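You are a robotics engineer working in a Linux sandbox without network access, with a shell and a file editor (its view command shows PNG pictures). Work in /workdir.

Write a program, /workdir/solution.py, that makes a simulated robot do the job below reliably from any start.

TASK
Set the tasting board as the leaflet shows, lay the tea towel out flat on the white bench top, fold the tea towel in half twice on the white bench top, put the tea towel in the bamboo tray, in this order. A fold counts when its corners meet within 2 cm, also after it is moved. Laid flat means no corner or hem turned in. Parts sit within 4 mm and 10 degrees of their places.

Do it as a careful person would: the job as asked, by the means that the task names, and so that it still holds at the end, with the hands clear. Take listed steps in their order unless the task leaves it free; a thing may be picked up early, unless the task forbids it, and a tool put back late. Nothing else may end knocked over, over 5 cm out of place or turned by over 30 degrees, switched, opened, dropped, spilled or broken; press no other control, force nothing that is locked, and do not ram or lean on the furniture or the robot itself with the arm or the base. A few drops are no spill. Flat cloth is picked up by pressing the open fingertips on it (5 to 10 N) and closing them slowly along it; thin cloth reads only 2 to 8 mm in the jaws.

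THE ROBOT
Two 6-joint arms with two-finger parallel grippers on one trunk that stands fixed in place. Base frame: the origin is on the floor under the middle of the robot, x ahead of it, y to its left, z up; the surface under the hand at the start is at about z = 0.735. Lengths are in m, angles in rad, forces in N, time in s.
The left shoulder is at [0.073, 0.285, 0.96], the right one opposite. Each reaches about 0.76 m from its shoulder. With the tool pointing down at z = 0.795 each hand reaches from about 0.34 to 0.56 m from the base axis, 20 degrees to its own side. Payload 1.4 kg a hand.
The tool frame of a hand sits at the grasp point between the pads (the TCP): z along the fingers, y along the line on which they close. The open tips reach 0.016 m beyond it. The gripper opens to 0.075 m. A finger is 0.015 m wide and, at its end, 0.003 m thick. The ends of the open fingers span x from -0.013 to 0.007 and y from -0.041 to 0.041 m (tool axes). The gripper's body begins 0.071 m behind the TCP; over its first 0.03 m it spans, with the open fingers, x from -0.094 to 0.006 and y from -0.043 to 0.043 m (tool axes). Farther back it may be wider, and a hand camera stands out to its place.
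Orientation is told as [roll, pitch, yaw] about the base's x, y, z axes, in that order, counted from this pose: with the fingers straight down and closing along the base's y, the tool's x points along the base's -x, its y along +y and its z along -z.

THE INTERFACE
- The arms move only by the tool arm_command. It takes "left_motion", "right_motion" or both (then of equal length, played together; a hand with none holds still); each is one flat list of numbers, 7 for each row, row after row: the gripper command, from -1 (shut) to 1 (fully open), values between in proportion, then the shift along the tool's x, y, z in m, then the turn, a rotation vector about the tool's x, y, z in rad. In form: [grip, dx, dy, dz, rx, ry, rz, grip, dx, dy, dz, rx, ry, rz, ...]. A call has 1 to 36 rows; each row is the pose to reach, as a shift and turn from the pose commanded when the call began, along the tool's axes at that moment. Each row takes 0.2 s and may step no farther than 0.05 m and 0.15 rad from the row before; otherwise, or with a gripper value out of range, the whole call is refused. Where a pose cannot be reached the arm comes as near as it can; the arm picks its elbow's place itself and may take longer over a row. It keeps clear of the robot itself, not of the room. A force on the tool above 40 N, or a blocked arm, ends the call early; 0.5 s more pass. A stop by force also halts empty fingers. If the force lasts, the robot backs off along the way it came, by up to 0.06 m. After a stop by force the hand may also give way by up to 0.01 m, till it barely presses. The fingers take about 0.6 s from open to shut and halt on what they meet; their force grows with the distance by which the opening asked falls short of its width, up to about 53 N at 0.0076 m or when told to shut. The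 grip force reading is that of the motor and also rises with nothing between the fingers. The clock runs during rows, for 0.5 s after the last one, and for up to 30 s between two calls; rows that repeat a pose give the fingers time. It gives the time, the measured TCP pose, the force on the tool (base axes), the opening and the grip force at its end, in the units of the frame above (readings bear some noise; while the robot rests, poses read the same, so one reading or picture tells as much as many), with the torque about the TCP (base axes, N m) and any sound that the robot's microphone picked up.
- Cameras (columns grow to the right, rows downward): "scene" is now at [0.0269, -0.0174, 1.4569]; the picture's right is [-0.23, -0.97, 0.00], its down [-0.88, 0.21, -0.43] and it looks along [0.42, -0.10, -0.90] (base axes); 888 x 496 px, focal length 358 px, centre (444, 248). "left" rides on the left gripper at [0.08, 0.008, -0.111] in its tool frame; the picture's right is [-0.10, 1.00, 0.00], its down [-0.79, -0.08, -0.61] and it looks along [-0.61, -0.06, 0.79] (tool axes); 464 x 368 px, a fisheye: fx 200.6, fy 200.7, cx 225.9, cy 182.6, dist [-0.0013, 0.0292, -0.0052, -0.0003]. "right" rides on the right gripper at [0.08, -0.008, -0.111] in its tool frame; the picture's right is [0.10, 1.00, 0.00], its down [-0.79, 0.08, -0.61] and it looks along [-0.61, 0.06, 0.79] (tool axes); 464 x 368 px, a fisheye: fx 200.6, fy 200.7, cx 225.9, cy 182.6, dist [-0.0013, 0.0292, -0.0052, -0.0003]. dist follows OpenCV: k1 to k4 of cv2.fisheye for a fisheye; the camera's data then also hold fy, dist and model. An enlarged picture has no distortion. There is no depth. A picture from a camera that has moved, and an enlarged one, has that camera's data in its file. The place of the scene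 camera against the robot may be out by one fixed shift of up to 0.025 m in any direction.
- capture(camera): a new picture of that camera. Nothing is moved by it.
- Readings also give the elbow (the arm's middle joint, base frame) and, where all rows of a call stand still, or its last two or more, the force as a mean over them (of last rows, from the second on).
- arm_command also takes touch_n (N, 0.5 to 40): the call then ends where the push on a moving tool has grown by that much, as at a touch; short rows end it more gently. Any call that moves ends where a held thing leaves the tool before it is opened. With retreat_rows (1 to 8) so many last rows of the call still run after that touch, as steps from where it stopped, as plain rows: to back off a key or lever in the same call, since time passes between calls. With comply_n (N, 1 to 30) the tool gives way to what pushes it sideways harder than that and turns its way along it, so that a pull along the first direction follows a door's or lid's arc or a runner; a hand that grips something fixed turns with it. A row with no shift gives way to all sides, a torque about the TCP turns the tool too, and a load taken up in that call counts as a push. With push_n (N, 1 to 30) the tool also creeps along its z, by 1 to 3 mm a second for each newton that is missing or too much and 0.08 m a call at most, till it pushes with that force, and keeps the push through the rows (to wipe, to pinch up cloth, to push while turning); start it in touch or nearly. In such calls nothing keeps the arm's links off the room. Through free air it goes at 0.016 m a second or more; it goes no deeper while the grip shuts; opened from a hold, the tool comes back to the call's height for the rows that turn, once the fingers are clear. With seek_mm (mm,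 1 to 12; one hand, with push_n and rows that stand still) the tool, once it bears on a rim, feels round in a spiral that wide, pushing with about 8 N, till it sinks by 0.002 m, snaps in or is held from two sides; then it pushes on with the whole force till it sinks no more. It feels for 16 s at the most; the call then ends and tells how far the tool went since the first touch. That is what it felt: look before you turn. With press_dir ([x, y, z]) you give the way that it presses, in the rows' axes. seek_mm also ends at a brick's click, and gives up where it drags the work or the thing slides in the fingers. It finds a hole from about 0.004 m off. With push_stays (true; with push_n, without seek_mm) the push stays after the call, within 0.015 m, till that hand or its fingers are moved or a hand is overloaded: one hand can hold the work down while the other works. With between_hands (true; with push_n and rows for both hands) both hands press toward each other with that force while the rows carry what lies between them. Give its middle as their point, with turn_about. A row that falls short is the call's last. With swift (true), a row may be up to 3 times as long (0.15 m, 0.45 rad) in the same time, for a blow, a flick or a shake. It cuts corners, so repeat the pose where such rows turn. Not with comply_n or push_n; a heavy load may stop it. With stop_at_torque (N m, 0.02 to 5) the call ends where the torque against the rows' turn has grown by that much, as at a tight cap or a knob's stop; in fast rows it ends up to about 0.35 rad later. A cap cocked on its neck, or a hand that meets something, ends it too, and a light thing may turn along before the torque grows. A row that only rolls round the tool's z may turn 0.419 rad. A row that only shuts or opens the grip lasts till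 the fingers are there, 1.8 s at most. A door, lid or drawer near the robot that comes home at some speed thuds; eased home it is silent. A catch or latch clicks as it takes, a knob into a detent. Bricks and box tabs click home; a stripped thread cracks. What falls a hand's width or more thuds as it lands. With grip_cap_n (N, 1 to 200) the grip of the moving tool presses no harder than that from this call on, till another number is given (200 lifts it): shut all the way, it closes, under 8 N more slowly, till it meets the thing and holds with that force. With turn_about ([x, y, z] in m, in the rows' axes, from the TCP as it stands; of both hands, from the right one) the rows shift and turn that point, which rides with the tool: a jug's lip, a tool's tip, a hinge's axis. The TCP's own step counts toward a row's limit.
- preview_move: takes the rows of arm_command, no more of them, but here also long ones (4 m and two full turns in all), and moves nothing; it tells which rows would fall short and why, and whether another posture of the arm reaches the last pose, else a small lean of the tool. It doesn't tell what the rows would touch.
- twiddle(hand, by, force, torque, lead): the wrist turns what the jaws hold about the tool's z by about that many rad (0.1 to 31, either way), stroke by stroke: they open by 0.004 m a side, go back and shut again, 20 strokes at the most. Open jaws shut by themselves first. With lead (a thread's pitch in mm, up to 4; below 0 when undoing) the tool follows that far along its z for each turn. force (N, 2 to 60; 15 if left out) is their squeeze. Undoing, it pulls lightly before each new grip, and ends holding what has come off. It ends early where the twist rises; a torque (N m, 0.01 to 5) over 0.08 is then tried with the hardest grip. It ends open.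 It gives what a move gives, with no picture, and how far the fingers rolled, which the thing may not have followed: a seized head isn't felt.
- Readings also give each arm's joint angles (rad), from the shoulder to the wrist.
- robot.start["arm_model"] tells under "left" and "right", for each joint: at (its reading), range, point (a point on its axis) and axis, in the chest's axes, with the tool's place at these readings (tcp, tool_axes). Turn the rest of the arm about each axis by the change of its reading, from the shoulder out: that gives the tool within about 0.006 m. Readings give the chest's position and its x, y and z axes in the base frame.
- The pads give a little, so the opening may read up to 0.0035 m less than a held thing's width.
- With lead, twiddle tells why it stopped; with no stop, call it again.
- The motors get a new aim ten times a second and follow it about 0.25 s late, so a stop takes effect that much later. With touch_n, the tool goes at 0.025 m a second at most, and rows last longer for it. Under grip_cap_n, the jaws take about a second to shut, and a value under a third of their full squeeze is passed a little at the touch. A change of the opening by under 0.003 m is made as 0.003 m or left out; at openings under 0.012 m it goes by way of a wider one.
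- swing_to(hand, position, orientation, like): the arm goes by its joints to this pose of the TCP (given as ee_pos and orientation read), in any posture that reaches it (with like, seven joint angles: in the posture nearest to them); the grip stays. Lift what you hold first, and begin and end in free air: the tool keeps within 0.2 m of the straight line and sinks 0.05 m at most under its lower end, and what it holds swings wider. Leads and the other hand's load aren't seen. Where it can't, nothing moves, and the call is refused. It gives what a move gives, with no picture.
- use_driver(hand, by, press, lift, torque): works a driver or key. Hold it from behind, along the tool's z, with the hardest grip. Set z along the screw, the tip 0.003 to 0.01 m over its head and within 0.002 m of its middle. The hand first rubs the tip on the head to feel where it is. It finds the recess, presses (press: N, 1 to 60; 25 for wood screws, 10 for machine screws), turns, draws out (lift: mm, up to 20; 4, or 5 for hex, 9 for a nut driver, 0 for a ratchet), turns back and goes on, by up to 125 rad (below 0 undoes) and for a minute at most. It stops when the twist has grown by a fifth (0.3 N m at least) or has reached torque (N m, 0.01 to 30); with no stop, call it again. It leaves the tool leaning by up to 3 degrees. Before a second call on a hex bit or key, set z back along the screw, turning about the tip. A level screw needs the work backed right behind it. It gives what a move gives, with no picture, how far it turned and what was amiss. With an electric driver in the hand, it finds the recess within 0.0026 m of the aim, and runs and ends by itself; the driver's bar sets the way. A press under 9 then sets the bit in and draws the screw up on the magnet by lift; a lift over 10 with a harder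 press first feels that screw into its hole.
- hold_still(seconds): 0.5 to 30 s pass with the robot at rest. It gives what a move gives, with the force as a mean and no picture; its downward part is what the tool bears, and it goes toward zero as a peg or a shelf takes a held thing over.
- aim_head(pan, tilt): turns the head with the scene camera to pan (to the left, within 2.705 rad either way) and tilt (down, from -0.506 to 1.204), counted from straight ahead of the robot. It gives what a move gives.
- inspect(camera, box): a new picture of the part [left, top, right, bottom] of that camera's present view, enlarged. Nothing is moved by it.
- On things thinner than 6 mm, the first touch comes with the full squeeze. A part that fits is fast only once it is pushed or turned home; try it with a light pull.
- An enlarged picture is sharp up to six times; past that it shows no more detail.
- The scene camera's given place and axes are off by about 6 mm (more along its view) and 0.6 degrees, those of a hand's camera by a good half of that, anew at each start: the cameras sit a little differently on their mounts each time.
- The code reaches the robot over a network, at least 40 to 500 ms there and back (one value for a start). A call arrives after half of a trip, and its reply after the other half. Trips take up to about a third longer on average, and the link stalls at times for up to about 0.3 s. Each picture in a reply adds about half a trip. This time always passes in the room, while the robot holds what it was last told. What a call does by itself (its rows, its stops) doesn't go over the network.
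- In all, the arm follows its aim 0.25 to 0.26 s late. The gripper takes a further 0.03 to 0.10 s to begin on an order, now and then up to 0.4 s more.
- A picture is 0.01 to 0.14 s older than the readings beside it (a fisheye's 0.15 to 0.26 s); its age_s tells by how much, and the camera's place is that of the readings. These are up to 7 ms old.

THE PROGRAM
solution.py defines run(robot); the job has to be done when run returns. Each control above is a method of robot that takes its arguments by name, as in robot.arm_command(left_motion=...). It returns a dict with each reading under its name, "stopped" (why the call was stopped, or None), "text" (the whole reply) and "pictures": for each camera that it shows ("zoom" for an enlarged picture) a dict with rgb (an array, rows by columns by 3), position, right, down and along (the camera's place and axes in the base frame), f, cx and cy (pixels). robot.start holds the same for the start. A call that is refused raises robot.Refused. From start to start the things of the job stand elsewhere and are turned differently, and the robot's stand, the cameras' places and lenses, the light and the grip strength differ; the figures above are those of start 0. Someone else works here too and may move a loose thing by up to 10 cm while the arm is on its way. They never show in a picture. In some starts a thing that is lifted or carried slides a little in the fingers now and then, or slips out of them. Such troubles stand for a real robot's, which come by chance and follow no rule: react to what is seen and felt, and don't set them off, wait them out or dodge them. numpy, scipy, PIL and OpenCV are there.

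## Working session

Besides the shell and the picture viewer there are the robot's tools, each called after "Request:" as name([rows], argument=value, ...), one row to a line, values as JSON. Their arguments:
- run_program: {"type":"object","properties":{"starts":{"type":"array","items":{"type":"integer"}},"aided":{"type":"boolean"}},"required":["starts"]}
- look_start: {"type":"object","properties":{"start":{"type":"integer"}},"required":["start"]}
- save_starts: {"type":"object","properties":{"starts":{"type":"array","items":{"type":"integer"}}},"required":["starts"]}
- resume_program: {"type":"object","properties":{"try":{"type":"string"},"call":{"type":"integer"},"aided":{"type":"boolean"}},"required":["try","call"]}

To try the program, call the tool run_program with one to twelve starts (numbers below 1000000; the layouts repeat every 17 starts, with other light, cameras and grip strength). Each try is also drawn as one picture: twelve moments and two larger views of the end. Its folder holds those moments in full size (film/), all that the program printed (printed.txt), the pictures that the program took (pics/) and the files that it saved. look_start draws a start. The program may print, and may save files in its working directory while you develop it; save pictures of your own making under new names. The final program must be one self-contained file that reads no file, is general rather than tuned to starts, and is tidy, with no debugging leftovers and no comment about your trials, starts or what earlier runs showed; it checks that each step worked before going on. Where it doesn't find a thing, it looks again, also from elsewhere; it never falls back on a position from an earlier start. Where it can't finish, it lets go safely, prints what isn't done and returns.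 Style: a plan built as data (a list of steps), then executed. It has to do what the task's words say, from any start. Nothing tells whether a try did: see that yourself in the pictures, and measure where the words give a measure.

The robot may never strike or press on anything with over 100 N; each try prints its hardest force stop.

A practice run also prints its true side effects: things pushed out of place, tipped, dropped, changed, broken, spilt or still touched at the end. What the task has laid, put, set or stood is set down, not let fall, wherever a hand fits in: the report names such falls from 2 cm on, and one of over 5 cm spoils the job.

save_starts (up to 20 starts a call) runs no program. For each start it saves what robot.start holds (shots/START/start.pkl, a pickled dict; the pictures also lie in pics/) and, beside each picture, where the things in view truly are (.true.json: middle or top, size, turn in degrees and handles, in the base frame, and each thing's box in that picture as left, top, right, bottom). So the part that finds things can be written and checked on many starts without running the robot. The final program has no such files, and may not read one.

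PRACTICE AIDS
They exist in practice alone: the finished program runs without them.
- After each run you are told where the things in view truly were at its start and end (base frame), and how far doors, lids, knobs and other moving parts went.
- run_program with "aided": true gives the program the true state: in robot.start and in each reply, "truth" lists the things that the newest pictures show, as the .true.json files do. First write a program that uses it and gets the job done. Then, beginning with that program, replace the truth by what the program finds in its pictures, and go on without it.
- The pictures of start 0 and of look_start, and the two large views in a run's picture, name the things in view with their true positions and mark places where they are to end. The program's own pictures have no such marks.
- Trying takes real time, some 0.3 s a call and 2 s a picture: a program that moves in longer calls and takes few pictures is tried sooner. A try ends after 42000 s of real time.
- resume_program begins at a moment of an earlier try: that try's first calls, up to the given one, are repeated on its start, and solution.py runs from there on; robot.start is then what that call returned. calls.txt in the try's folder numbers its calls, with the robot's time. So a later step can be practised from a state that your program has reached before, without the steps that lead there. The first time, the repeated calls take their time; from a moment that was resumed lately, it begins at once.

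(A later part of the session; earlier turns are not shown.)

```bash
cd /workdir; ls; ls dev; wc -l src/*.py
```

```text
dev
mont.py
pics
runs
shots
solution.py
src
src_v2
start0
__pycache__
big.py
build.py
cams.py
collect1.py
d7.pkl
fitk.py
hook.py
k0.py
layouts.py
lib.py
mock.py
nips.py
pin.pkl
pin.py
rig0.py
rounds.py
show.py
t1.py
t10.py
t11.py
t12.py
t13.py
t14.py
t15.py
t16.py
t17.py
t18.py
t19.py
t2.py
t20.py
t21.py
t3.py
t4.py
t5.py
t6.py
t7.py
t8.py
t9.py
tops.py
variants.py
x1.py
x2.py
x3.py
   108 src/a_base.py
   276 src/b_arm.py
   267 src/c_view.py
   105 src/d_space.py
   117 src/d_things.py
   182 src/e_find.py
   214 src/f_world.py
   285 src/g_tea.py
   114 src/h_cloth.py
   215 src/i_hands.py
   329 src/j_towel.py
    62 src/z_plan.py
  2274 total
```

```bash
cd /workdir; cat src/i_hands.py; cat dev/x2.py; cat dev/variants.py
```

```text
# ---------------------------------------------------------------- holding cloth

LAYER = 0.0018  # what a pinched layer reads in the jaws

# A place to pinch: the spot between the fingertips, the way from the inner finger to the outer one, the opening,
# and what a turn from the best way costs.
Nip = namedtuple("Nip", "spot way opening cost")
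Pinch = namedtuple("Pinch", "ease nip tool")


def tips_at(point, R):
    """The tool's pose with the lowest edge of its fingertips at a point."""
    return Pose(np.asarray(point, float) - tips_of(Pose(np.zeros(3), R)), R)


def tips_of(pose):
    return pose([0.0065 * np.clip(-4 * pose.R[2, 0], -1, 1), 0, TIP])


def pinch_options(job, room, hand, nips):
    """The ways for a hand to pinch at one of these nips, the best first."""
    balls, options = hand_balls(nips[0].opening), []
    for nip, half, lean in itertools.product(nips, (0, np.pi), LEANS):
        yaw = wrap(bearing(nip.way) + np.pi / 2 + half)
        tool = tips_at(at(nip.spot, BENCH_Z + 0.001), tool_axes(yaw, lean))
        reach = job.rig.slack(hand, tool)
        reach = min(reach, job.rig.slack(hand, tool.shifted(0.05 * UP)) + 0.15) / 0.6 if reach > 0 else 0.0
        clear = room.gap(tool, balls) / 0.012 if reach > 0 else 0.0
        if clear > 0.1:
            cost = 0.4 * lean ** 2 + nip.cost + 0.12 * abs(wrap(yaw - facing_out(hand, nip.spot)))
            cost += sum(0.3 for who, tried in job.failed
                        if who == hand and norm(tried.p - tool.p) < 0.015 and norm(rotvec(tried.R.T @ tool.R)) < 0.2)
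            options.append(Pinch(min(reach, clear, 1.0) - cost, nip, tool))
    return sorted(options, key=lambda option: -option.ease)


def plan_pinches(job, nips, tray_open=False):
    """The best pinches among these nips (by hand) that leave the arms room for each other; None if there are none."""
    if not all(nips.values()):
        return None
    room, balls = Room(job.blocks(tray_open=tray_open)), hand_balls(0.05)
    options = [pinch_options(job, room, hand, each)[:24] for hand, each in nips.items()]
    best = (-np.inf, None)
    for choice in sorted(itertools.product(*options), key=lambda pinches: -sum(each.ease for each in pinches)):
        ease, pinches = sum(each.ease for each in choice), dict(zip(nips, choice))
        if ease <= best[0]:
            break
        gap = arms_gap({hand: each.tool for hand, each in pinches.items()}, balls) if len(choice) > 1 else 1.0
        if gap > 0.004:
            best = max(best, (ease - 15 * max(0.03 - gap, 0), pinches), key=lambda option: option[0])
    return best[1]


def ease_of(pinches):
    return min(each.ease for each in pinches.values()) if pinches else -9.0


def can_pinch(job, pinches):
    """Whether the robot would bring the hands to these pinches and let them press."""
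    return job.rig.can_go({hand: job.way_to(hand, each.tool) + [each.tool.shifted(by * UP) for by in (0.04, 0.0, -0.02)]
                           for hand, each in pinches.items()})


def sight_cloth(job, hand, cloth, spot, reach, shift):
    """Sets a hand right by the towel's outline round a spot, as both cameras see it."""
    view, edge, known = job.hand_view(hand), cloth.edge_near(spot, reach), upright(at(spot, cloth.chart.z))
    hidden = job.finger_mask(hand, view) + opened((view.light < 0.3) & ~is_cloth(view), 2)
    fit = fit_pose([view], lambda eye, _: [edge], known, [*shift, 0.004, 0.004, 0.015], [0.014, 0.009, 0.005, 0.003],
                   [hidden], near=0.002)
    dbg("cloth seen", hand, (fit.pose.p - known.p) * 1e3, np.degrees(rotvec(fit.pose.R)), fit.share)
    if fit.share > 0.45:
        job.rig.register(hand, [view], fit.pose, known)


def tune(job, hand):
    """Has a hand look at the tray or the board, unless it has been set right by one of them."""
    if hand in job.sighted:
        return
    slab = min((slab for slab in (job.tray, job.board) if slab), key=lambda s: norm((s.p - shoulder(hand))[:2]))
    yaw = facing_out(hand, slab.p)
    pose = Pose(at(slab.p[:2] - 0.06 * heading(yaw), 0.87), tool_axes(yaw, 0.1))
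    job.come_to({hand: drawn_in(job.rig, hand, pose, 0.4)}, 0.05)
    view = job.hand_view(hand)
    if slab is job.tray:
        job.sight_tray(hand, view)
    else:
        job.sight_board(hand, view, job.on_board())


def push_on(rig, ways, **options):
    """Moves hands through poses, going on where the robot stops because cloth has left the fingers."""
    for _ in range(4):
        try:
            return rig.move(ways, **options)
        except Stopped as stop:
            if "left the" not in str(stop):
                raise
        hand, way = next(iter(ways.items()))
        passed = np.argmin([norm(pose.p - rig.pose(hand).p) for pose in way])
        ways = {hand: way[min(passed + 1, len(way) - 1):] for hand, way in ways.items()}
    raise Trouble("the cloth keeps catching on the fingers")


def sweep(rig, shifts, opening, rows):
    """Opens or shuts fingers that press on the cloth while the hands shift along it."""
    rig.play({hand: [(rig.aim[hand].shifted(share * at(shift, 0)), rig.opening[hand] + share * (opening - rig.opening[hand]))
                     for share in np.arange(1, rows + 1) / rows] for hand, shift in shifts.items()})


def pinch(job, cloth, pinches, reach, layers=1, inward=0.0):
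    """Presses the open fingertips on the towel and shuts them; with inward, the inner finger moves less than the outer."""
    rig = job.rig
    job.failed += [(hand, each.tool) for hand, each in pinches.items()]
    opening = max(each.nip.opening for each in pinches.values())
    job.come_to({hand: drawn_in(rig, hand, each.tool.shifted(0.035 * UP), 0.05) for hand, each in pinches.items()}, opening)
    for hand, each in pinches.items():
        sight_cloth(job, hand, cloth, each.nip.spot, reach, [0.007, 0.007, 0.003])
    astray = dict(pinches)
    for attempt in range(3):
        ways = {}
        for hand, each in astray.items():
            miss = at(rig.pose(hand).p - each.tool.p, 0) * (attempt > 0)
            aim = each.tool.shifted(-0.4 * miss)
            ways[hand] = [rig.pose(hand).shifted(0.015 * UP)] * (attempt > 0) + [aim.shifted(0.016 * UP), aim]
        push_on(rig, ways, pace=0.012, force=-V["force"] * UP)
        for hand, each in list(astray.items()):
            sunk = each.tool.p[2] + 0.001 * (layers - 1) - rig.pose(hand).p[2]
            if rig.state[hand + "_contact_force"][2] > 4:
                rig.offset[hand] = rig.offset[hand] + sunk * UP
            sight_cloth(job, hand, cloth, each.nip.spot, reach, [0.005, 0.005, 0.0005])
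            dbg("pressed", hand, sunk * 1e3, (rig.pose(hand).p - each.tool.p) * 1e3, rig.state[hand + "_contact_force"])
            if norm((rig.pose(hand).p - each.tool.p)[:2]) < V["aim"]:
                del astray[hand]
        if not astray:
            break
    dbg("TRUE", "pressed")
    sweep(rig, {hand: -inward * opening / 2 * each.nip.way for hand, each in pinches.items()}, 0.0, V["rows"])
    rig.grip(pinches, 0.0, rows=2, grip_cap_n=200)
    dbg("TRUE", "shut")
    haul(job, {hand: [rig.pose(hand).shifted(0.015 * UP)] for hand in pinches}, pace=0.008)
    dbg("TRUE", "lifted")
    del job.failed[-len(pinches):]


def haul(job, ways, **options):
    """Moves hands that hold the towel, and checks that they still do."""
    push_on(job.rig, ways, **options)
    if min(job.rig.width(hand) for hand in ways) < 0.35 * LAYER:
        raise Trouble("the fingers don't hold the towel")


HOLDING_BALLS = hand_balls(0.03)
HOLDING_TRIALS = sorted((abs(tilt) + 2 * abs(turn), tilt, turn)
                        for tilt in np.arange(-4, 12) * 0.12 for turn in np.arange(-5, 6) * 0.25)


def holding_at(job, room, hand, point, R, limit=np.inf):
    """The strain and the pose of a hand with its fingertips at a point and axes as like R as the arm can have them."""
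    axis, best = -at(across(heading(facing_out(hand, point))), 0), (limit, None)
    for cost, tilt, turn in HOLDING_TRIALS:
        if cost >= best[0]:
            break
        pose = tips_at(point, rot(axis * tilt) @ rot(UP * turn) @ R)
        cost += 3 * max(0.5 - job.rig.slack(hand, pose), 0)
        if cost < best[0]:
            low = (pose(HOLDING_BALLS[:, :3])[:, 2] - HOLDING_BALLS[:, 3])[HOLDING_BALLS[:, 2] < -0.04].min()
            cost += 150 * (max(0.012 - room.gap(pose, HOLDING_BALLS), 0) + max(TRAY_RIM_Z + 0.005 - low, 0))
            best = min(best, (cost, pose), key=lambda option: option[0])
    return best


def along(job, points, axes):
    """Ways (by hand) for fingertips that go through points, with axes like these."""
    room = Room(job.blocks(tray_open=True))
    return {hand: [holding_at(job, room, hand, point, axes[hand])[1] for point in points[hand]] for hand in points}


def trail(goal, way, length, drag):
    """The points through which hanging cloth of a length is laid down so that it trails, ending at the goal.

    The hem is swept along as it first touches, so that it bends away behind."""
    steps = ((length + drag, length + 0.025), (length + drag - 0.012, length + 0.004),
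             (length - 0.035 + 0.3 * drag, length - 0.035), (0.45 * length + 0.3 * drag, 0.43 * length),
             (0.15 * length + 0.3 * drag, 0.1 * length + 0.005), (0.0, 0.006))
    return [goal - back * at(way, 0) + rise * UP for back, rise in steps]


def release(job, slides, opening):
    """Opens the fingers as they slide on, and lifts them clear."""
    rig = job.rig
    rig.move({hand: [rig.pose(hand).shifted(at(slide, 0))] for hand, slide in slides.items()}, opening, pace=0.008)
    rig.grip(slides, opening, rows=2)
    dbg("TRUE", "opened")
    lift_off(job, slides)


def lift_off(job, hands):
    rig = job.rig
    up = {hand: job.over(hand, rig.pose(hand), rig.pose(hand).p[2] + 0.05, 0.02) for hand in hands}
    rig.move({hand: [up[hand], aside] for hand, aside in job.parted(up).items()}, pace=0.015)


def smooth_out(job, outward, opening, stroke):
    """Undoes the pinches: presses them on the bench and opens the fingers as they stroke outward."""
    rig = job.rig
    down = {hand: rig.pose(hand).shifted(at(-V["back"] * way, BENCH_Z + 0.001 - tips_of(rig.pose(hand))[2]))
            for hand, way in outward.items()}
    rig.move({hand: [pose] for hand, pose in down.items()}, pace=0.005, force=-V["press"] * UP)
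    dbg("TRUE", "down")
    room, balls = Room(job.blocks(tray_open=True)), hand_balls(opening)
    sweep(rig, {hand: next((by * way for by in np.arange(stroke + V["back"], 0, -0.003)
                            if room.gap(rig.pose(hand).shifted(by * at(way, 0)), balls) > 0.004), 0 * way)
                for hand, way in outward.items()}, opening, 8)
    dbg("TRUE", "opened")
    lift_off(job, outward)
import os
START=int(os.getcwd().rsplit('start',1)[1].split('_')[0]) if 'start' in os.getcwd() else 0
H=np.pi/2
V=dict(force=7.0,rows=12,aim=0.005,inset=0.010,opening=0.048,angle=0,sweep=1.0,drag=0.07,height=0.004,press=5.0,back=0.004,stroke=0.008,miss=0.008,
  first_opening=0.055,first_force=7.0,fold_opening=0.055,fold_drag=0.05,fold_height=0.003,fold_slide=0.005,second_opening=0.07,second_force=7.0,share=0.5,
  stack_inset=0.014,stack_opening=0.07,stack_force=7.0,stack_drag=0.025,stack_smooth=True,tea=True,least=8,most=11)
exec(open('/workdir/dev/variants.py').read())
V.update(VARIANTS.get(START,{}))
_R=dict(n=0,rng=np.random.default_rng(START))
def next_round(flat):
    n=_R['n']; _R['n']+=1
    if flat and n>=V['least'] or n>=V['most']: return True
    if ROUNDS:
        k=(START+n*3)%len(ROUNDS); V.update(ROUNDS[k]); dbg('ROUND',k,ROUNDS[k])
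    return False
def main(robot):
    job=Job(robot); dbg('V',START,V)
    for step in PLAN:
        if step.action is place_part and not V['tea']: continue
        dbg('STEP',step.name)
        ok=carry_out(job,step._replace(tries=12) if step.action is spread else step._replace(tries=3) if step.tries==2 else step)
        t=_towel()
        if t and step.action in (spread,fold_once,fold_again,put_in_tray):
            C=np.array(t['own_corners']); print(step.action.__name__,ok,t.get('lies_open'),(np.sort(norm(C[:,None]-C)[np.triu_indices(4,1)])*1000).round().astype(int))
        if not ok and step.action is not place_part: break
def _r(angle,opening,sweep): return dict(angle=angle,opening=opening,sweep=sweep)
ROUNDS=[_r(0,.042,1),_r(0,.052,1),_r(H/2,.042,1),_r(H/2,.052,1),_r(H/4,.048,1),_r(0,.048,0),_r(H/2,.048,0),_r(H/2,.062,1)]
VARIANTS={
 1:dict(),
 2:dict(share=0.15,first_opening=0.048,second_opening=0.06),
 3:dict(second_force=12,stack_force=12,stack_smooth=False),
 4:dict(second_opening=0.055,stack_opening=0.055,first_opening=0.065),
 5:dict(share=0.35,first_opening=0.045,stack_smooth=False),
 6:dict(share=0.6,second_force=12,stack_force=4),
 7:dict(second_force=4,stack_force=4,fold_slide=0.02),
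 10:dict(share=0.45,second_opening=0.048,stack_inset=0.025),
 11:dict(second_opening=0.06,second_force=12,stack_opening=0.06,fold_height=0.01),
 13:dict(share=0.4,second_force=16,stack_force=16,fold_slide=-0.01),
 14:dict(share=0.25,first_opening=0.048,stack_inset=0.008),
 15:dict(second_opening=0.074,stack_opening=0.074,first_opening=0.06),
}
VARIANTS={k+187:v for k,v in VARIANTS.items()}
```

```bash
cd /workdir; cat src/j_towel.py; cat src/z_plan.py
```

```text
# ---------------------------------------------------------------- spreading, folding and putting away the towel

SQUARE = np.array([[-1, -1], [1, -1], [1, 1], [-1, 1]])  # near right, far right, far left, near left
HEM = 0.008  # how far inside the towel's edge the fingertips stand


def look_at_towel(job, layers=1):
    view = job.survey()
    points = cloth_points(view, job.bench)
    close = job.rig.zoom("scene", view, np.concatenate([points + 0.03 * way for way in (*np.eye(3), *-np.eye(3))]))
    dbg("TRUE", "look")
    return Cloth(close, points, BENCH_Z + 0.001 * layers)


def border_of(corners):
    return np.concatenate([np.linspace(a, b, 6, endpoint=False) for a, b in zip(corners, np.roll(corners, -1, 0))])


def choose_place(job):
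    """The pose for the flat towel that has the most room round it and its corners in easy reach."""
    room, half = Room(job.blocks()), TOWEL_SIDE / 2
    rim = border_of(SQUARE * half)
    run_up = np.linspace([half + 0.07, -half], [half + 0.07, half], 6)

    def cost(place):
        border, corners = place(lifted(rim, 0.0)), place(lifted(SQUARE * half, 0.0))
        reach = norm((corners - [shoulder(hand) for hand in ("right", "right", "left", "left")])[:, :2])
        shortfalls = [0.08 - room.distance(border).min(), 0.04 - room.distance(place(lifted(run_up, 0.0))).min(),
                      0.06 + beyond_edge(job.bench, BENCH_HALF, corners).max(), 0.3 - corners[:, 0].min(),
                      reach.max() - 0.52, 0.1 * abs(place.yaw)]
        return np.maximum(shortfalls, 0) ** 2 @ [1.5, 0.5, 2, 1, 1, 1]

    return min((upright([x, y, BENCH_Z], yaw) for x in np.arange(0.36, 0.52, 0.01) for y in np.arange(-0.2, 0.4, 0.015)
                for yaw in np.arange(-4, 5) * 0.1), key=cost)


def corner_nips(cloth, point, along_edge, along_side):
    """The nips with the outer finger in a corner, from the directions of the edge to be held and of the other one."""
    outer, nips = cloth.inset(point, V["inset"]), []
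    side, opening = np.sign(cross(along_edge, along_side)), V["opening"]
    for angle in np.arange(-1, 8) * np.pi / 12 + 0.05:
        inward = heading(bearing(along_edge) + side * angle)
        if cloth.depth_at(outer + np.outer([0.5, 1], opening * inward)).min() > 0.6 * V["inset"]:
            nips.append(Nip(outer + opening / 2 * inward, -inward, opening, 0.9 * abs(angle - V["angle"])))
    return nips


def pair_worth(cloth, a, b):
    """How likely two corners, b next along the outline from a, are the ends of one hem."""
    apart = norm(a.point - b.point)
    length = min(apart / TOWEL_SIDE, 1.0) if apart < 1.12 * TOWEL_SIDE else 0.3
    return (a.trust + 0.1) * (b.trust + 0.1) * length / (1 + min(cloth.bow(a, b) / 0.04, 1.5))


def choose_corners(job, cloth, doubt):
    """Pinches at the two corners that promise to open the towel most; doubt mixes the choice up."""
    corners = [corner._replace(trust=corner.trust * math.exp(doubt * job.chance.normal())) for corner in cloth.corners()]
    pairs = sorted(itertools.permutations(corners, 2), key=lambda pair: -pair_worth(cloth, *pair))
    best = (0.0, None)
    for a, b in pairs[:14]:
        worth = pair_worth(cloth, a, b)
        if worth < best[0]:
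            break
        nips = [corner_nips(cloth, a.point, a.ahead, a.back), corner_nips(cloth, b.point, b.back, b.ahead)]
        for hands, edge in ((("left", "right"), a.point - b.point), (("right", "left"), b.point - a.point)):
            turn = abs(wrap(bearing(edge) - np.pi / 2))
            pinches = plan_pinches(job, dict(zip(hands, nips))) if turn < 1.75 else None
            merit = worth * np.clip(ease_of(pinches) + 0.5 - 0.25 * turn, 0.05, 1.0)
            if pinches and merit > best[0] and can_pinch(job, pinches):
                best = (merit, pinches, a.trust, b.trust)
    if best[1] is None:
        raise Trouble("no two corners of the towel are in reach")
    dbg("pair", best[0], *best[2:], *[(h, p.nip.spot.round(3).tolist(), round(tool_yaw(p.tool), 2), round(p.ease, 2)) for h, p in best[1].items()])
    return best[1]


def held_edge(points):
    """The middle between the hands' points, and the way from the right one to the left one."""
    return (points["left"] + points["right"]) / 2, (points["left"] - points["right"])[:2]


def side_by_side(middles, edge):
    return {hand: [middle + side / 2 * at(edge, 0) for middle in middles] for hand, side in SIDES.items()}


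def lift_by_edge(job, pinches, high, turn):
    """Lifts the held edge till its middle is at a point, turning it on the way; gives the hands' axes there."""
    middle, edge = held_edge({hand: tips_of(job.rig.pose(hand)) for hand in SIDES})
    ways = {hand: [] for hand in SIDES}
    for share, rise in ((0.05, 0.25), (0.25, 0.6), (0.6, 0.9), (1.0, 1.0)):
        spin, point = rot(UP * turn * share), middle + (high - middle) * [share, share, rise]
        step = along(job, side_by_side([point], spin @ at(edge, 0)), {hand: spin @ pinches[hand].tool.R for hand in SIDES})
        ways = {hand: way + step[hand] for hand, way in ways.items()}
    haul(job, ways)
    return {hand: way[-1].R for hand, way in ways.items()}


def hang_and_lay(job, cloth, pinches):
    """Lifts the towel by two corners, stretches it between them and trails it down onto its place."""
    rig, place = job.rig, job.place
    pinch(job, cloth, pinches, 0.08, inward=V["sweep"])
    middle, edge = held_edge({hand: tips_of(rig.pose(hand)) for hand in SIDES})
    way = place.R[:, 0] * np.sign(cross(edge, cloth.middle - middle[:2]))
    turn = wrap(bearing(place.R[:, 1]) - bearing(edge))
    high = at(place.p, BENCH_Z + 1.08 * TOWEL_SIDE)
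    axes, apart = lift_by_edge(job, pinches, high, turn), norm(edge)
    for wanted in np.arange(apart + 0.012, 1.4 * TOWEL_SIDE, 0.02):
        haul(job, along(job, side_by_side([high], wanted * place.R[:, 1]), axes), pace=0.01)
        apart = norm(tips_of(rig.pose("left")) - tips_of(rig.pose("right")))
        dbg("stretch", wanted, apart, rig.width("left"), rig.width("right"))
        if wanted - apart > 0.012:
            break
    dbg("TRUE", "hung")
    outward = {hand: (rot(UP * turn) @ at(pinches[hand].nip.way, 0))[:2] for hand in SIDES}
    ahead = V["inset"] + V["opening"] * np.clip(np.mean([out @ way[:2] for out in outward.values()]), 0, 1)
    axes = {hand: rot(UP * turn) @ tool_axes(tool_yaw(pinches[hand].tool), 0.1) for hand in SIDES}
    goal = place.p + way * (TOWEL_SIDE / 2 - ahead) + V["height"] * UP
    apart = max(apart - 0.003, 0.16)
    ways = along(job, side_by_side(trail(goal, way, TOWEL_SIDE - ahead, V["drag"]), apart * place.R[:, 1]), axes)
    dbg("lay", way, np.degrees(turn), [[round(float(rig.slack(h, p)), 1) for p in w] for h, w in ways.items()])
    haul(job, {hand: way[:1] for hand, way in ways.items()})
    rig.grip(SIDES, 0.0, rows=3)
    haul(job, {hand: way[1:] for hand, way in ways.items()}, pace=0.025)
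    dbg("TRUE", "laid")
    smooth_out(job, outward, V["opening"], V["opening"] / 2 + V["stroke"])


def lies_flat(cloth):
    quad = cloth.quad()
    sides, diagonals = sides_of(quad), norm(quad[:2] - quad[2:])
    dbg("flat?", cloth.area, sides, diagonals, cloth.misses(quad))
    return (np.all(np.abs(sides - TOWEL_SIDE) < 0.03) and np.ptp(sides) < 0.018 and np.ptp(diagonals) < 0.025
            and cloth.misses(quad).max() < V["miss"] and cloth.area > 0.96 * sides[:2].prod())


def spread(job):
    """Lays the towel out flat."""
    job.survey()
    for hand in SIDES:
        tune(job, hand)
    for attempt in range(12):
        cloth = look_at_towel(job)
        job.place = choose_place(job)
        if next_round(lies_flat(cloth)):
            job.folds = []
            return
        hang_and_lay(job, cloth, choose_corners(job, cloth, 0.1 * min(attempt, 4)))
    raise Trouble("the towel doesn't come out flat")


def crease_pinches(job, ends, opening):
    """Pinches at both ends of a line across the towel, closing across that line."""
    line = unit(ends[1] - ends[0])
    nips = [[Nip(end + side * HEM * line, across(line), opening, 0.0)] for end, side in zip(ends, (1, -1))]
    return max((plan_pinches(job, dict(zip(hands, nips))) for hands in itertools.permutations(SIDES)), key=ease_of)


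def plan_lay(job, pinches, ends, length, next_ease):
    """Where to trail the doubled towel down: the middle of its crease, the turn, and the way that the crease goes."""
    room, solid = Room(job.blocks(tray_open=True)), Room(job.blocks())
    start, tall = at(np.mean(ends, 0), BENCH_Z), V["fold_opening"] / 2
    options = []
    for turn, side, dx, dy in itertools.product(np.arange(-6, 7) * np.pi / 12, (1, -1), (-0.09, -0.06, -0.03, 0), (-0.06, -0.03, 0, 0.03, 0.06)):
        line = rot(UP * turn) @ at(ends[1] - ends[0], 0)
        way, middle = side * at(across(unit(line)), 0), job.place.p + [dx, dy, 0]
        goal = middle + way * length / 2
        corners = np.array([goal - back * way + end * line / 2 for back, end in ((0, -1), (0, 1), (length + 0.04, 1), (length + 0.04, -1))])
        cost = 40 * max(0.04 - solid.distance(border_of(corners)).min(), 0) + 0.1 * abs(turn) + norm(goal - start)
        cost += 40 * max(0.03 + beyond_edge(job.bench, BENCH_HALF, corners).max(), 0)
        options.append((cost, turn, goal - tall * way, way, line, middle))
    best = (6.0, None)
    for cost, turn, goal, way, line, middle in sorted(options, key=lambda option: option[0]):
        spin = rot(UP * turn)
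        for point in trail(goal, way, length - tall, V["fold_drag"])[::-5]:
            poses = {}
            for hand, each in pinches.items():
                tips = point + spin @ at(each.nip.spot - start[:2], 0)
                strain, poses[hand] = holding_at(job, room, hand, tips, spin @ each.tool.R, 2 * (best[0] - cost))
                cost += strain / 2
            if not all(poses.values()) or len(poses) > 1 and arms_gap(poses, HOLDING_BALLS) < 0:
                break
        else:
            cost += 2 * (1 - next_ease(middle[:2], way[:2], unit(line[:2])))
            best = min(best, (cost, (goal, turn, way)), key=lambda option: option[0])
    if best[1] is None:
        raise Trouble("there is no room in reach for folding the towel")
    dbg("lay plan", best[0], best[1][0], np.degrees(best[1][1]), best[1][2])
    return best[1]


def move_held(job, pinches, start, stages):
    """Moves the held towel so that the point start on it goes through stages of a point and a turn."""
    ways = {hand: [] for hand in pinches}
    for point, turn in stages:
        spin = rot(UP * turn)
        step = along(job, {hand: [point + spin @ at(each.nip.spot - start[:2], 0)] for hand, each in pinches.items()},
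                     {hand: spin @ each.tool.R for hand, each in pinches.items()})
        ways = {hand: way + step[hand] for hand, way in ways.items()}
    haul(job, ways, pace=0.02)


def lift_and_trail(job, pinches, start, points, turn):
    """Lifts the towel clear, takes it to the first of these points and trails it through the others."""
    top = at(start, points[0][2])
    move_held(job, pinches, start, [(at(start, z), 0.0) for z in np.linspace(BENCH_Z + 0.04, top[2], 3)])
    dbg("TRUE", "hung")
    for hand in pinches:
        dbg("pic", job.hand_view(hand) and 0)
    move_held(job, pinches, start, [(top + share * (points[0] - top), share * turn) for share in (0.25, 0.5, 0.75, 1.0)])
    job.rig.grip(pinches, 0.0, rows=3)
    move_held(job, pinches, start, [(point, turn) for point in points[1:]])
    dbg("TRUE", "laid")
    for hand in pinches:
        dbg("pic", job.hand_view(hand) and 0)


def fold_by_crease(job, cloth, pinches, ends, layers, next_ease):
    """Lifts the towel by the line of its crease, so that the halves hang together, and trails them down."""
    length, tall = TOWEL_SIDE / 2, V["fold_opening"] / 2
    goal, turn, way = plan_lay(job, pinches, ends, length, next_ease)
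    pinch(job, cloth, pinches, 0.2, layers)
    lift_and_trail(job, pinches, np.mean(ends, 0), trail(goal + V["fold_height"] * UP, way, length - tall, V["fold_drag"]), turn)
    release(job, {hand: (tall + V["fold_slide"]) * way for hand in pinches}, 0.024)
    job.folds = [(rot(UP * turn) @ at(fold, 0))[:2] for fold in job.folds] + [-way[:2]]


def midlines(quad):
    """The two lines that halve a rectangle, the shorter first."""
    middles = (quad + np.roll(quad, -1, 0)) / 2
    return sorted((middles[0::2], middles[1::2]), key=lambda ends: norm(ends[0] - ends[1]))


def second_pinches(job, ends, loose):
    if V["share"] is None:
        return crease_pinches(job, ends, V["second_opening"])
    line = unit(ends[1] - ends[0])
    spot = np.mean(ends, 0) + (V["share"] - 0.5) * norm(ends[1] - ends[0]) * line * np.sign(line @ loose)
    return max((plan_pinches(job, {hand: [Nip(spot, across(line), V["second_opening"], 0.0)]}) for hand in SIDES), key=ease_of)


def fold_once(job):
    cloth = look_at_towel(job)
    job.place = job.place or choose_place(job)
    V.update(force=V["first_force"], fold_opening=V["first_opening"])
    pinches, ends = max(((crease_pinches(job, ends, V["fold_opening"]), ends) for ends in midlines(cloth.quad())), key=lambda option: ease_of(option[0]))
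    if not pinches:
        raise Trouble("the towel's sides are out of reach")

    def next_ease(middle, way, line):
        return ease_of(second_pinches(job, [middle + side * TOWEL_SIDE / 4 * way for side in (1, -1)], -way))

    job.folds = []
    fold_by_crease(job, cloth, pinches, ends, 1, next_ease)
    cloth = look_at_towel(job, 2)
    dbg("FOLD1", sides_of(cloth.quad()), sides_of(cloth.box()), cloth.misses(cloth.quad()))


def stack_pinches(job, middle, out):
    """A pinch at the middle of the folded towel's edge, closing along that edge."""
    spot = middle - V["stack_inset"] * out
    return plan_pinches(job, {"left": [Nip(spot, across(out), V["stack_opening"], 0.0)]})


def fold_again(job):
    cloth = look_at_towel(job, 2)
    V.update(force=V["second_force"], fold_opening=V["second_opening"])
    ends = midlines(cloth.quad())[0]
    pinches = second_pinches(job, ends, job.folds[0])
    if not pinches:
        raise Trouble("the towel's middle is out of reach")

    def next_ease(middle, way, line):
        return ease_of(stack_pinches(job, middle + way * TOWEL_SIDE / 4, way))

    fold_by_crease(job, cloth, pinches, ends, 2, next_ease)
    cloth = look_at_towel(job, 4)
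    dbg("FOLD2", sides_of(cloth.quad()), sides_of(cloth.box()), cloth.misses(cloth.quad()))


def put_in_tray(job):
    """Takes the towel by its last crease and trails it down into the tray."""
    cloth, hand = look_at_towel(job, 4), "left"
    V.update(force=V["stack_force"])
    quad = cloth.quad()
    middles = (quad + np.roll(quad, -1, 0)) / 2
    crease = np.argmin(middles @ job.folds[-1])
    out = -across(unit(quad[(crease + 1) % 4] - quad[crease]))
    pinches = stack_pinches(job, middles[crease], out)
    if not pinches:
        raise Trouble("the folded towel is out of reach")
    start, room, options = pinches[hand].nip.spot, Room(job.blocks(tray_open=True)), []
    length = (start - middles[crease - 2]) @ out
    for quarter in range(4):
        way = heading(job.tray.yaw + quarter * np.pi / 2)
        turn = wrap(bearing(way) - bearing(out))
        goal = at(job.tray.p[:2] + (start - quad.mean(0)) @ out * way, TRAY_FLOOR_Z + 0.006)
        points, R = trail(goal, way, length, V["stack_drag"]), rot(UP * turn) @ pinches[hand].tool.R
        points[0][2] += 0.025
        strain = sum(holding_at(job, room, hand, point, R)[0] for point in points[::5])
        options.append((strain + 0.3 * abs(turn), points, turn, way))
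    _, points, turn, way = min(options, key=lambda option: option[0])
    pinch(job, cloth, pinches, 0.15, 4)
    lift_and_trail(job, pinches, start, points, turn)
    if V["stack_smooth"]:
        rig = job.rig
        rig.move({hand: [rig.pose(hand).shifted(UP * (TRAY_FLOOR_Z + 0.004 - tips_of(rig.pose(hand))[2]))]}, pace=0.005, force=-4 * UP)
        sweep(rig, {hand: np.zeros(2)}, V["stack_opening"], 4)
        lift_off(job, pinches)
    else:
        release(job, {hand: np.zeros(2)}, V["stack_opening"])
    look_at_towel(job, 4)


def put_cloth_down(job, hands):
    """Lowers whatever these hands still hold of the towel onto the bench, and lets it go."""
    rig = job.rig
    holding = [hand for hand in hands if rig.width(hand) > 0.35 * LAYER and rig.pose(hand).p[2] > BENCH_Z + 0.05]
    if len(holding) == 1:
        empty = OTHER[holding[0]]
        rig.grip([empty], 0.036)
        rig.move({empty: way_round(rig, empty, rig.pose(empty), parked(empty))})
    if holding:
        tips = {hand: tips_of(rig.pose(hand)) for hand in holding}
        middle = sum(tips.values()) / len(tips)
        over = at(job.place.p + 0.07 * job.place.R[:, 0], max(middle[2], BENCH_Z + 0.1))
        down = at(job.place.p - 0.1 * job.place.R[:, 0], BENCH_Z + 0.025)
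        points = {hand: [p + at(tip - middle, 0) for p in (over, (over + down) / 2, down)] for hand, tip in tips.items()}
        rig.move(along(job, points, {hand: tool_axes(tool_yaw(rig.pose(hand)), 0.1) for hand in holding}))
    release(job, {hand: np.zeros(2) for hand in holding or hands}, 0.036)
# ---------------------------------------------------------------- the plan

def get_ready(job):
    with contextlib.suppress(Trouble, AttributeError):
        job.rig.call("aim_head", pan=0.0, tilt=1.05)
    job.survey()


def finish(job):
    job.park()


def let_go_safely(job):
    """Sets down what the hands hold and lifts them clear."""
    rig = job.rig
    shut = [hand for hand in SIDES if hand not in job.held and rig.width(hand) < 0.02]
    if job.place and shut:
        put_cloth_down(job, shut)
    for hand in SIDES:
        if hand in job.held and rig.width(hand) > job.held[hand].kind.width - 0.008:
            kind, held = job.held[hand]
            now = rig.pose(hand) @ held
            spots = [p for p in free_spots(job, kind) if rig.slack(hand, tool_for(job, hand, Pose(p, now.R))) > 0.3]
            stand_on_bench(job, hand, upright(min(spots, key=lambda p: norm(p - now.p), default=at(now.p, BENCH_Z)), now.yaw))
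        job.held.pop(hand, None)
        if rig.pose(hand).p[2] < 0.885:
            rig.grip([hand], min(max(rig.width(hand) + 0.01, rig.opening[hand]), FULL_OPENING))
            rig.move({hand: job.rising(hand)})


Step = namedtuple("Step", "name action arguments tries")
PLAN = [
    Step("look the bench over", get_ready, (), 3),
    *(Step(f"put the {seat.name} in its place", place_part, (seat,), 6) for seat in SEATS),
    Step("lay the towel out flat", spread, (), 3),
    Step("fold the towel in half", fold_once, (), 2),
    Step("fold the towel in half again", fold_again, (), 2),
    Step("put the towel in the tray", put_in_tray, (), 2),
    Step("take the hands clear", finish, (), 2),
]


def carry_out(job, step):
    for _ in range(step.tries):
        try:
            step.action(job, *step.arguments)
            return True
        except Trouble as trouble:
            print(f"{step.name}: {trouble}")
            with contextlib.suppress(Trouble):
                let_go_safely(job)
    return False


def run(robot):
    job = Job(robot)
    for number, step in enumerate(PLAN):
        dbg("STEP", step.name)
        if not carry_out(job, step):
            print("Not done:", "; ".join(left.name for left in PLAN[number:]))
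            return
    print("Done.")
```

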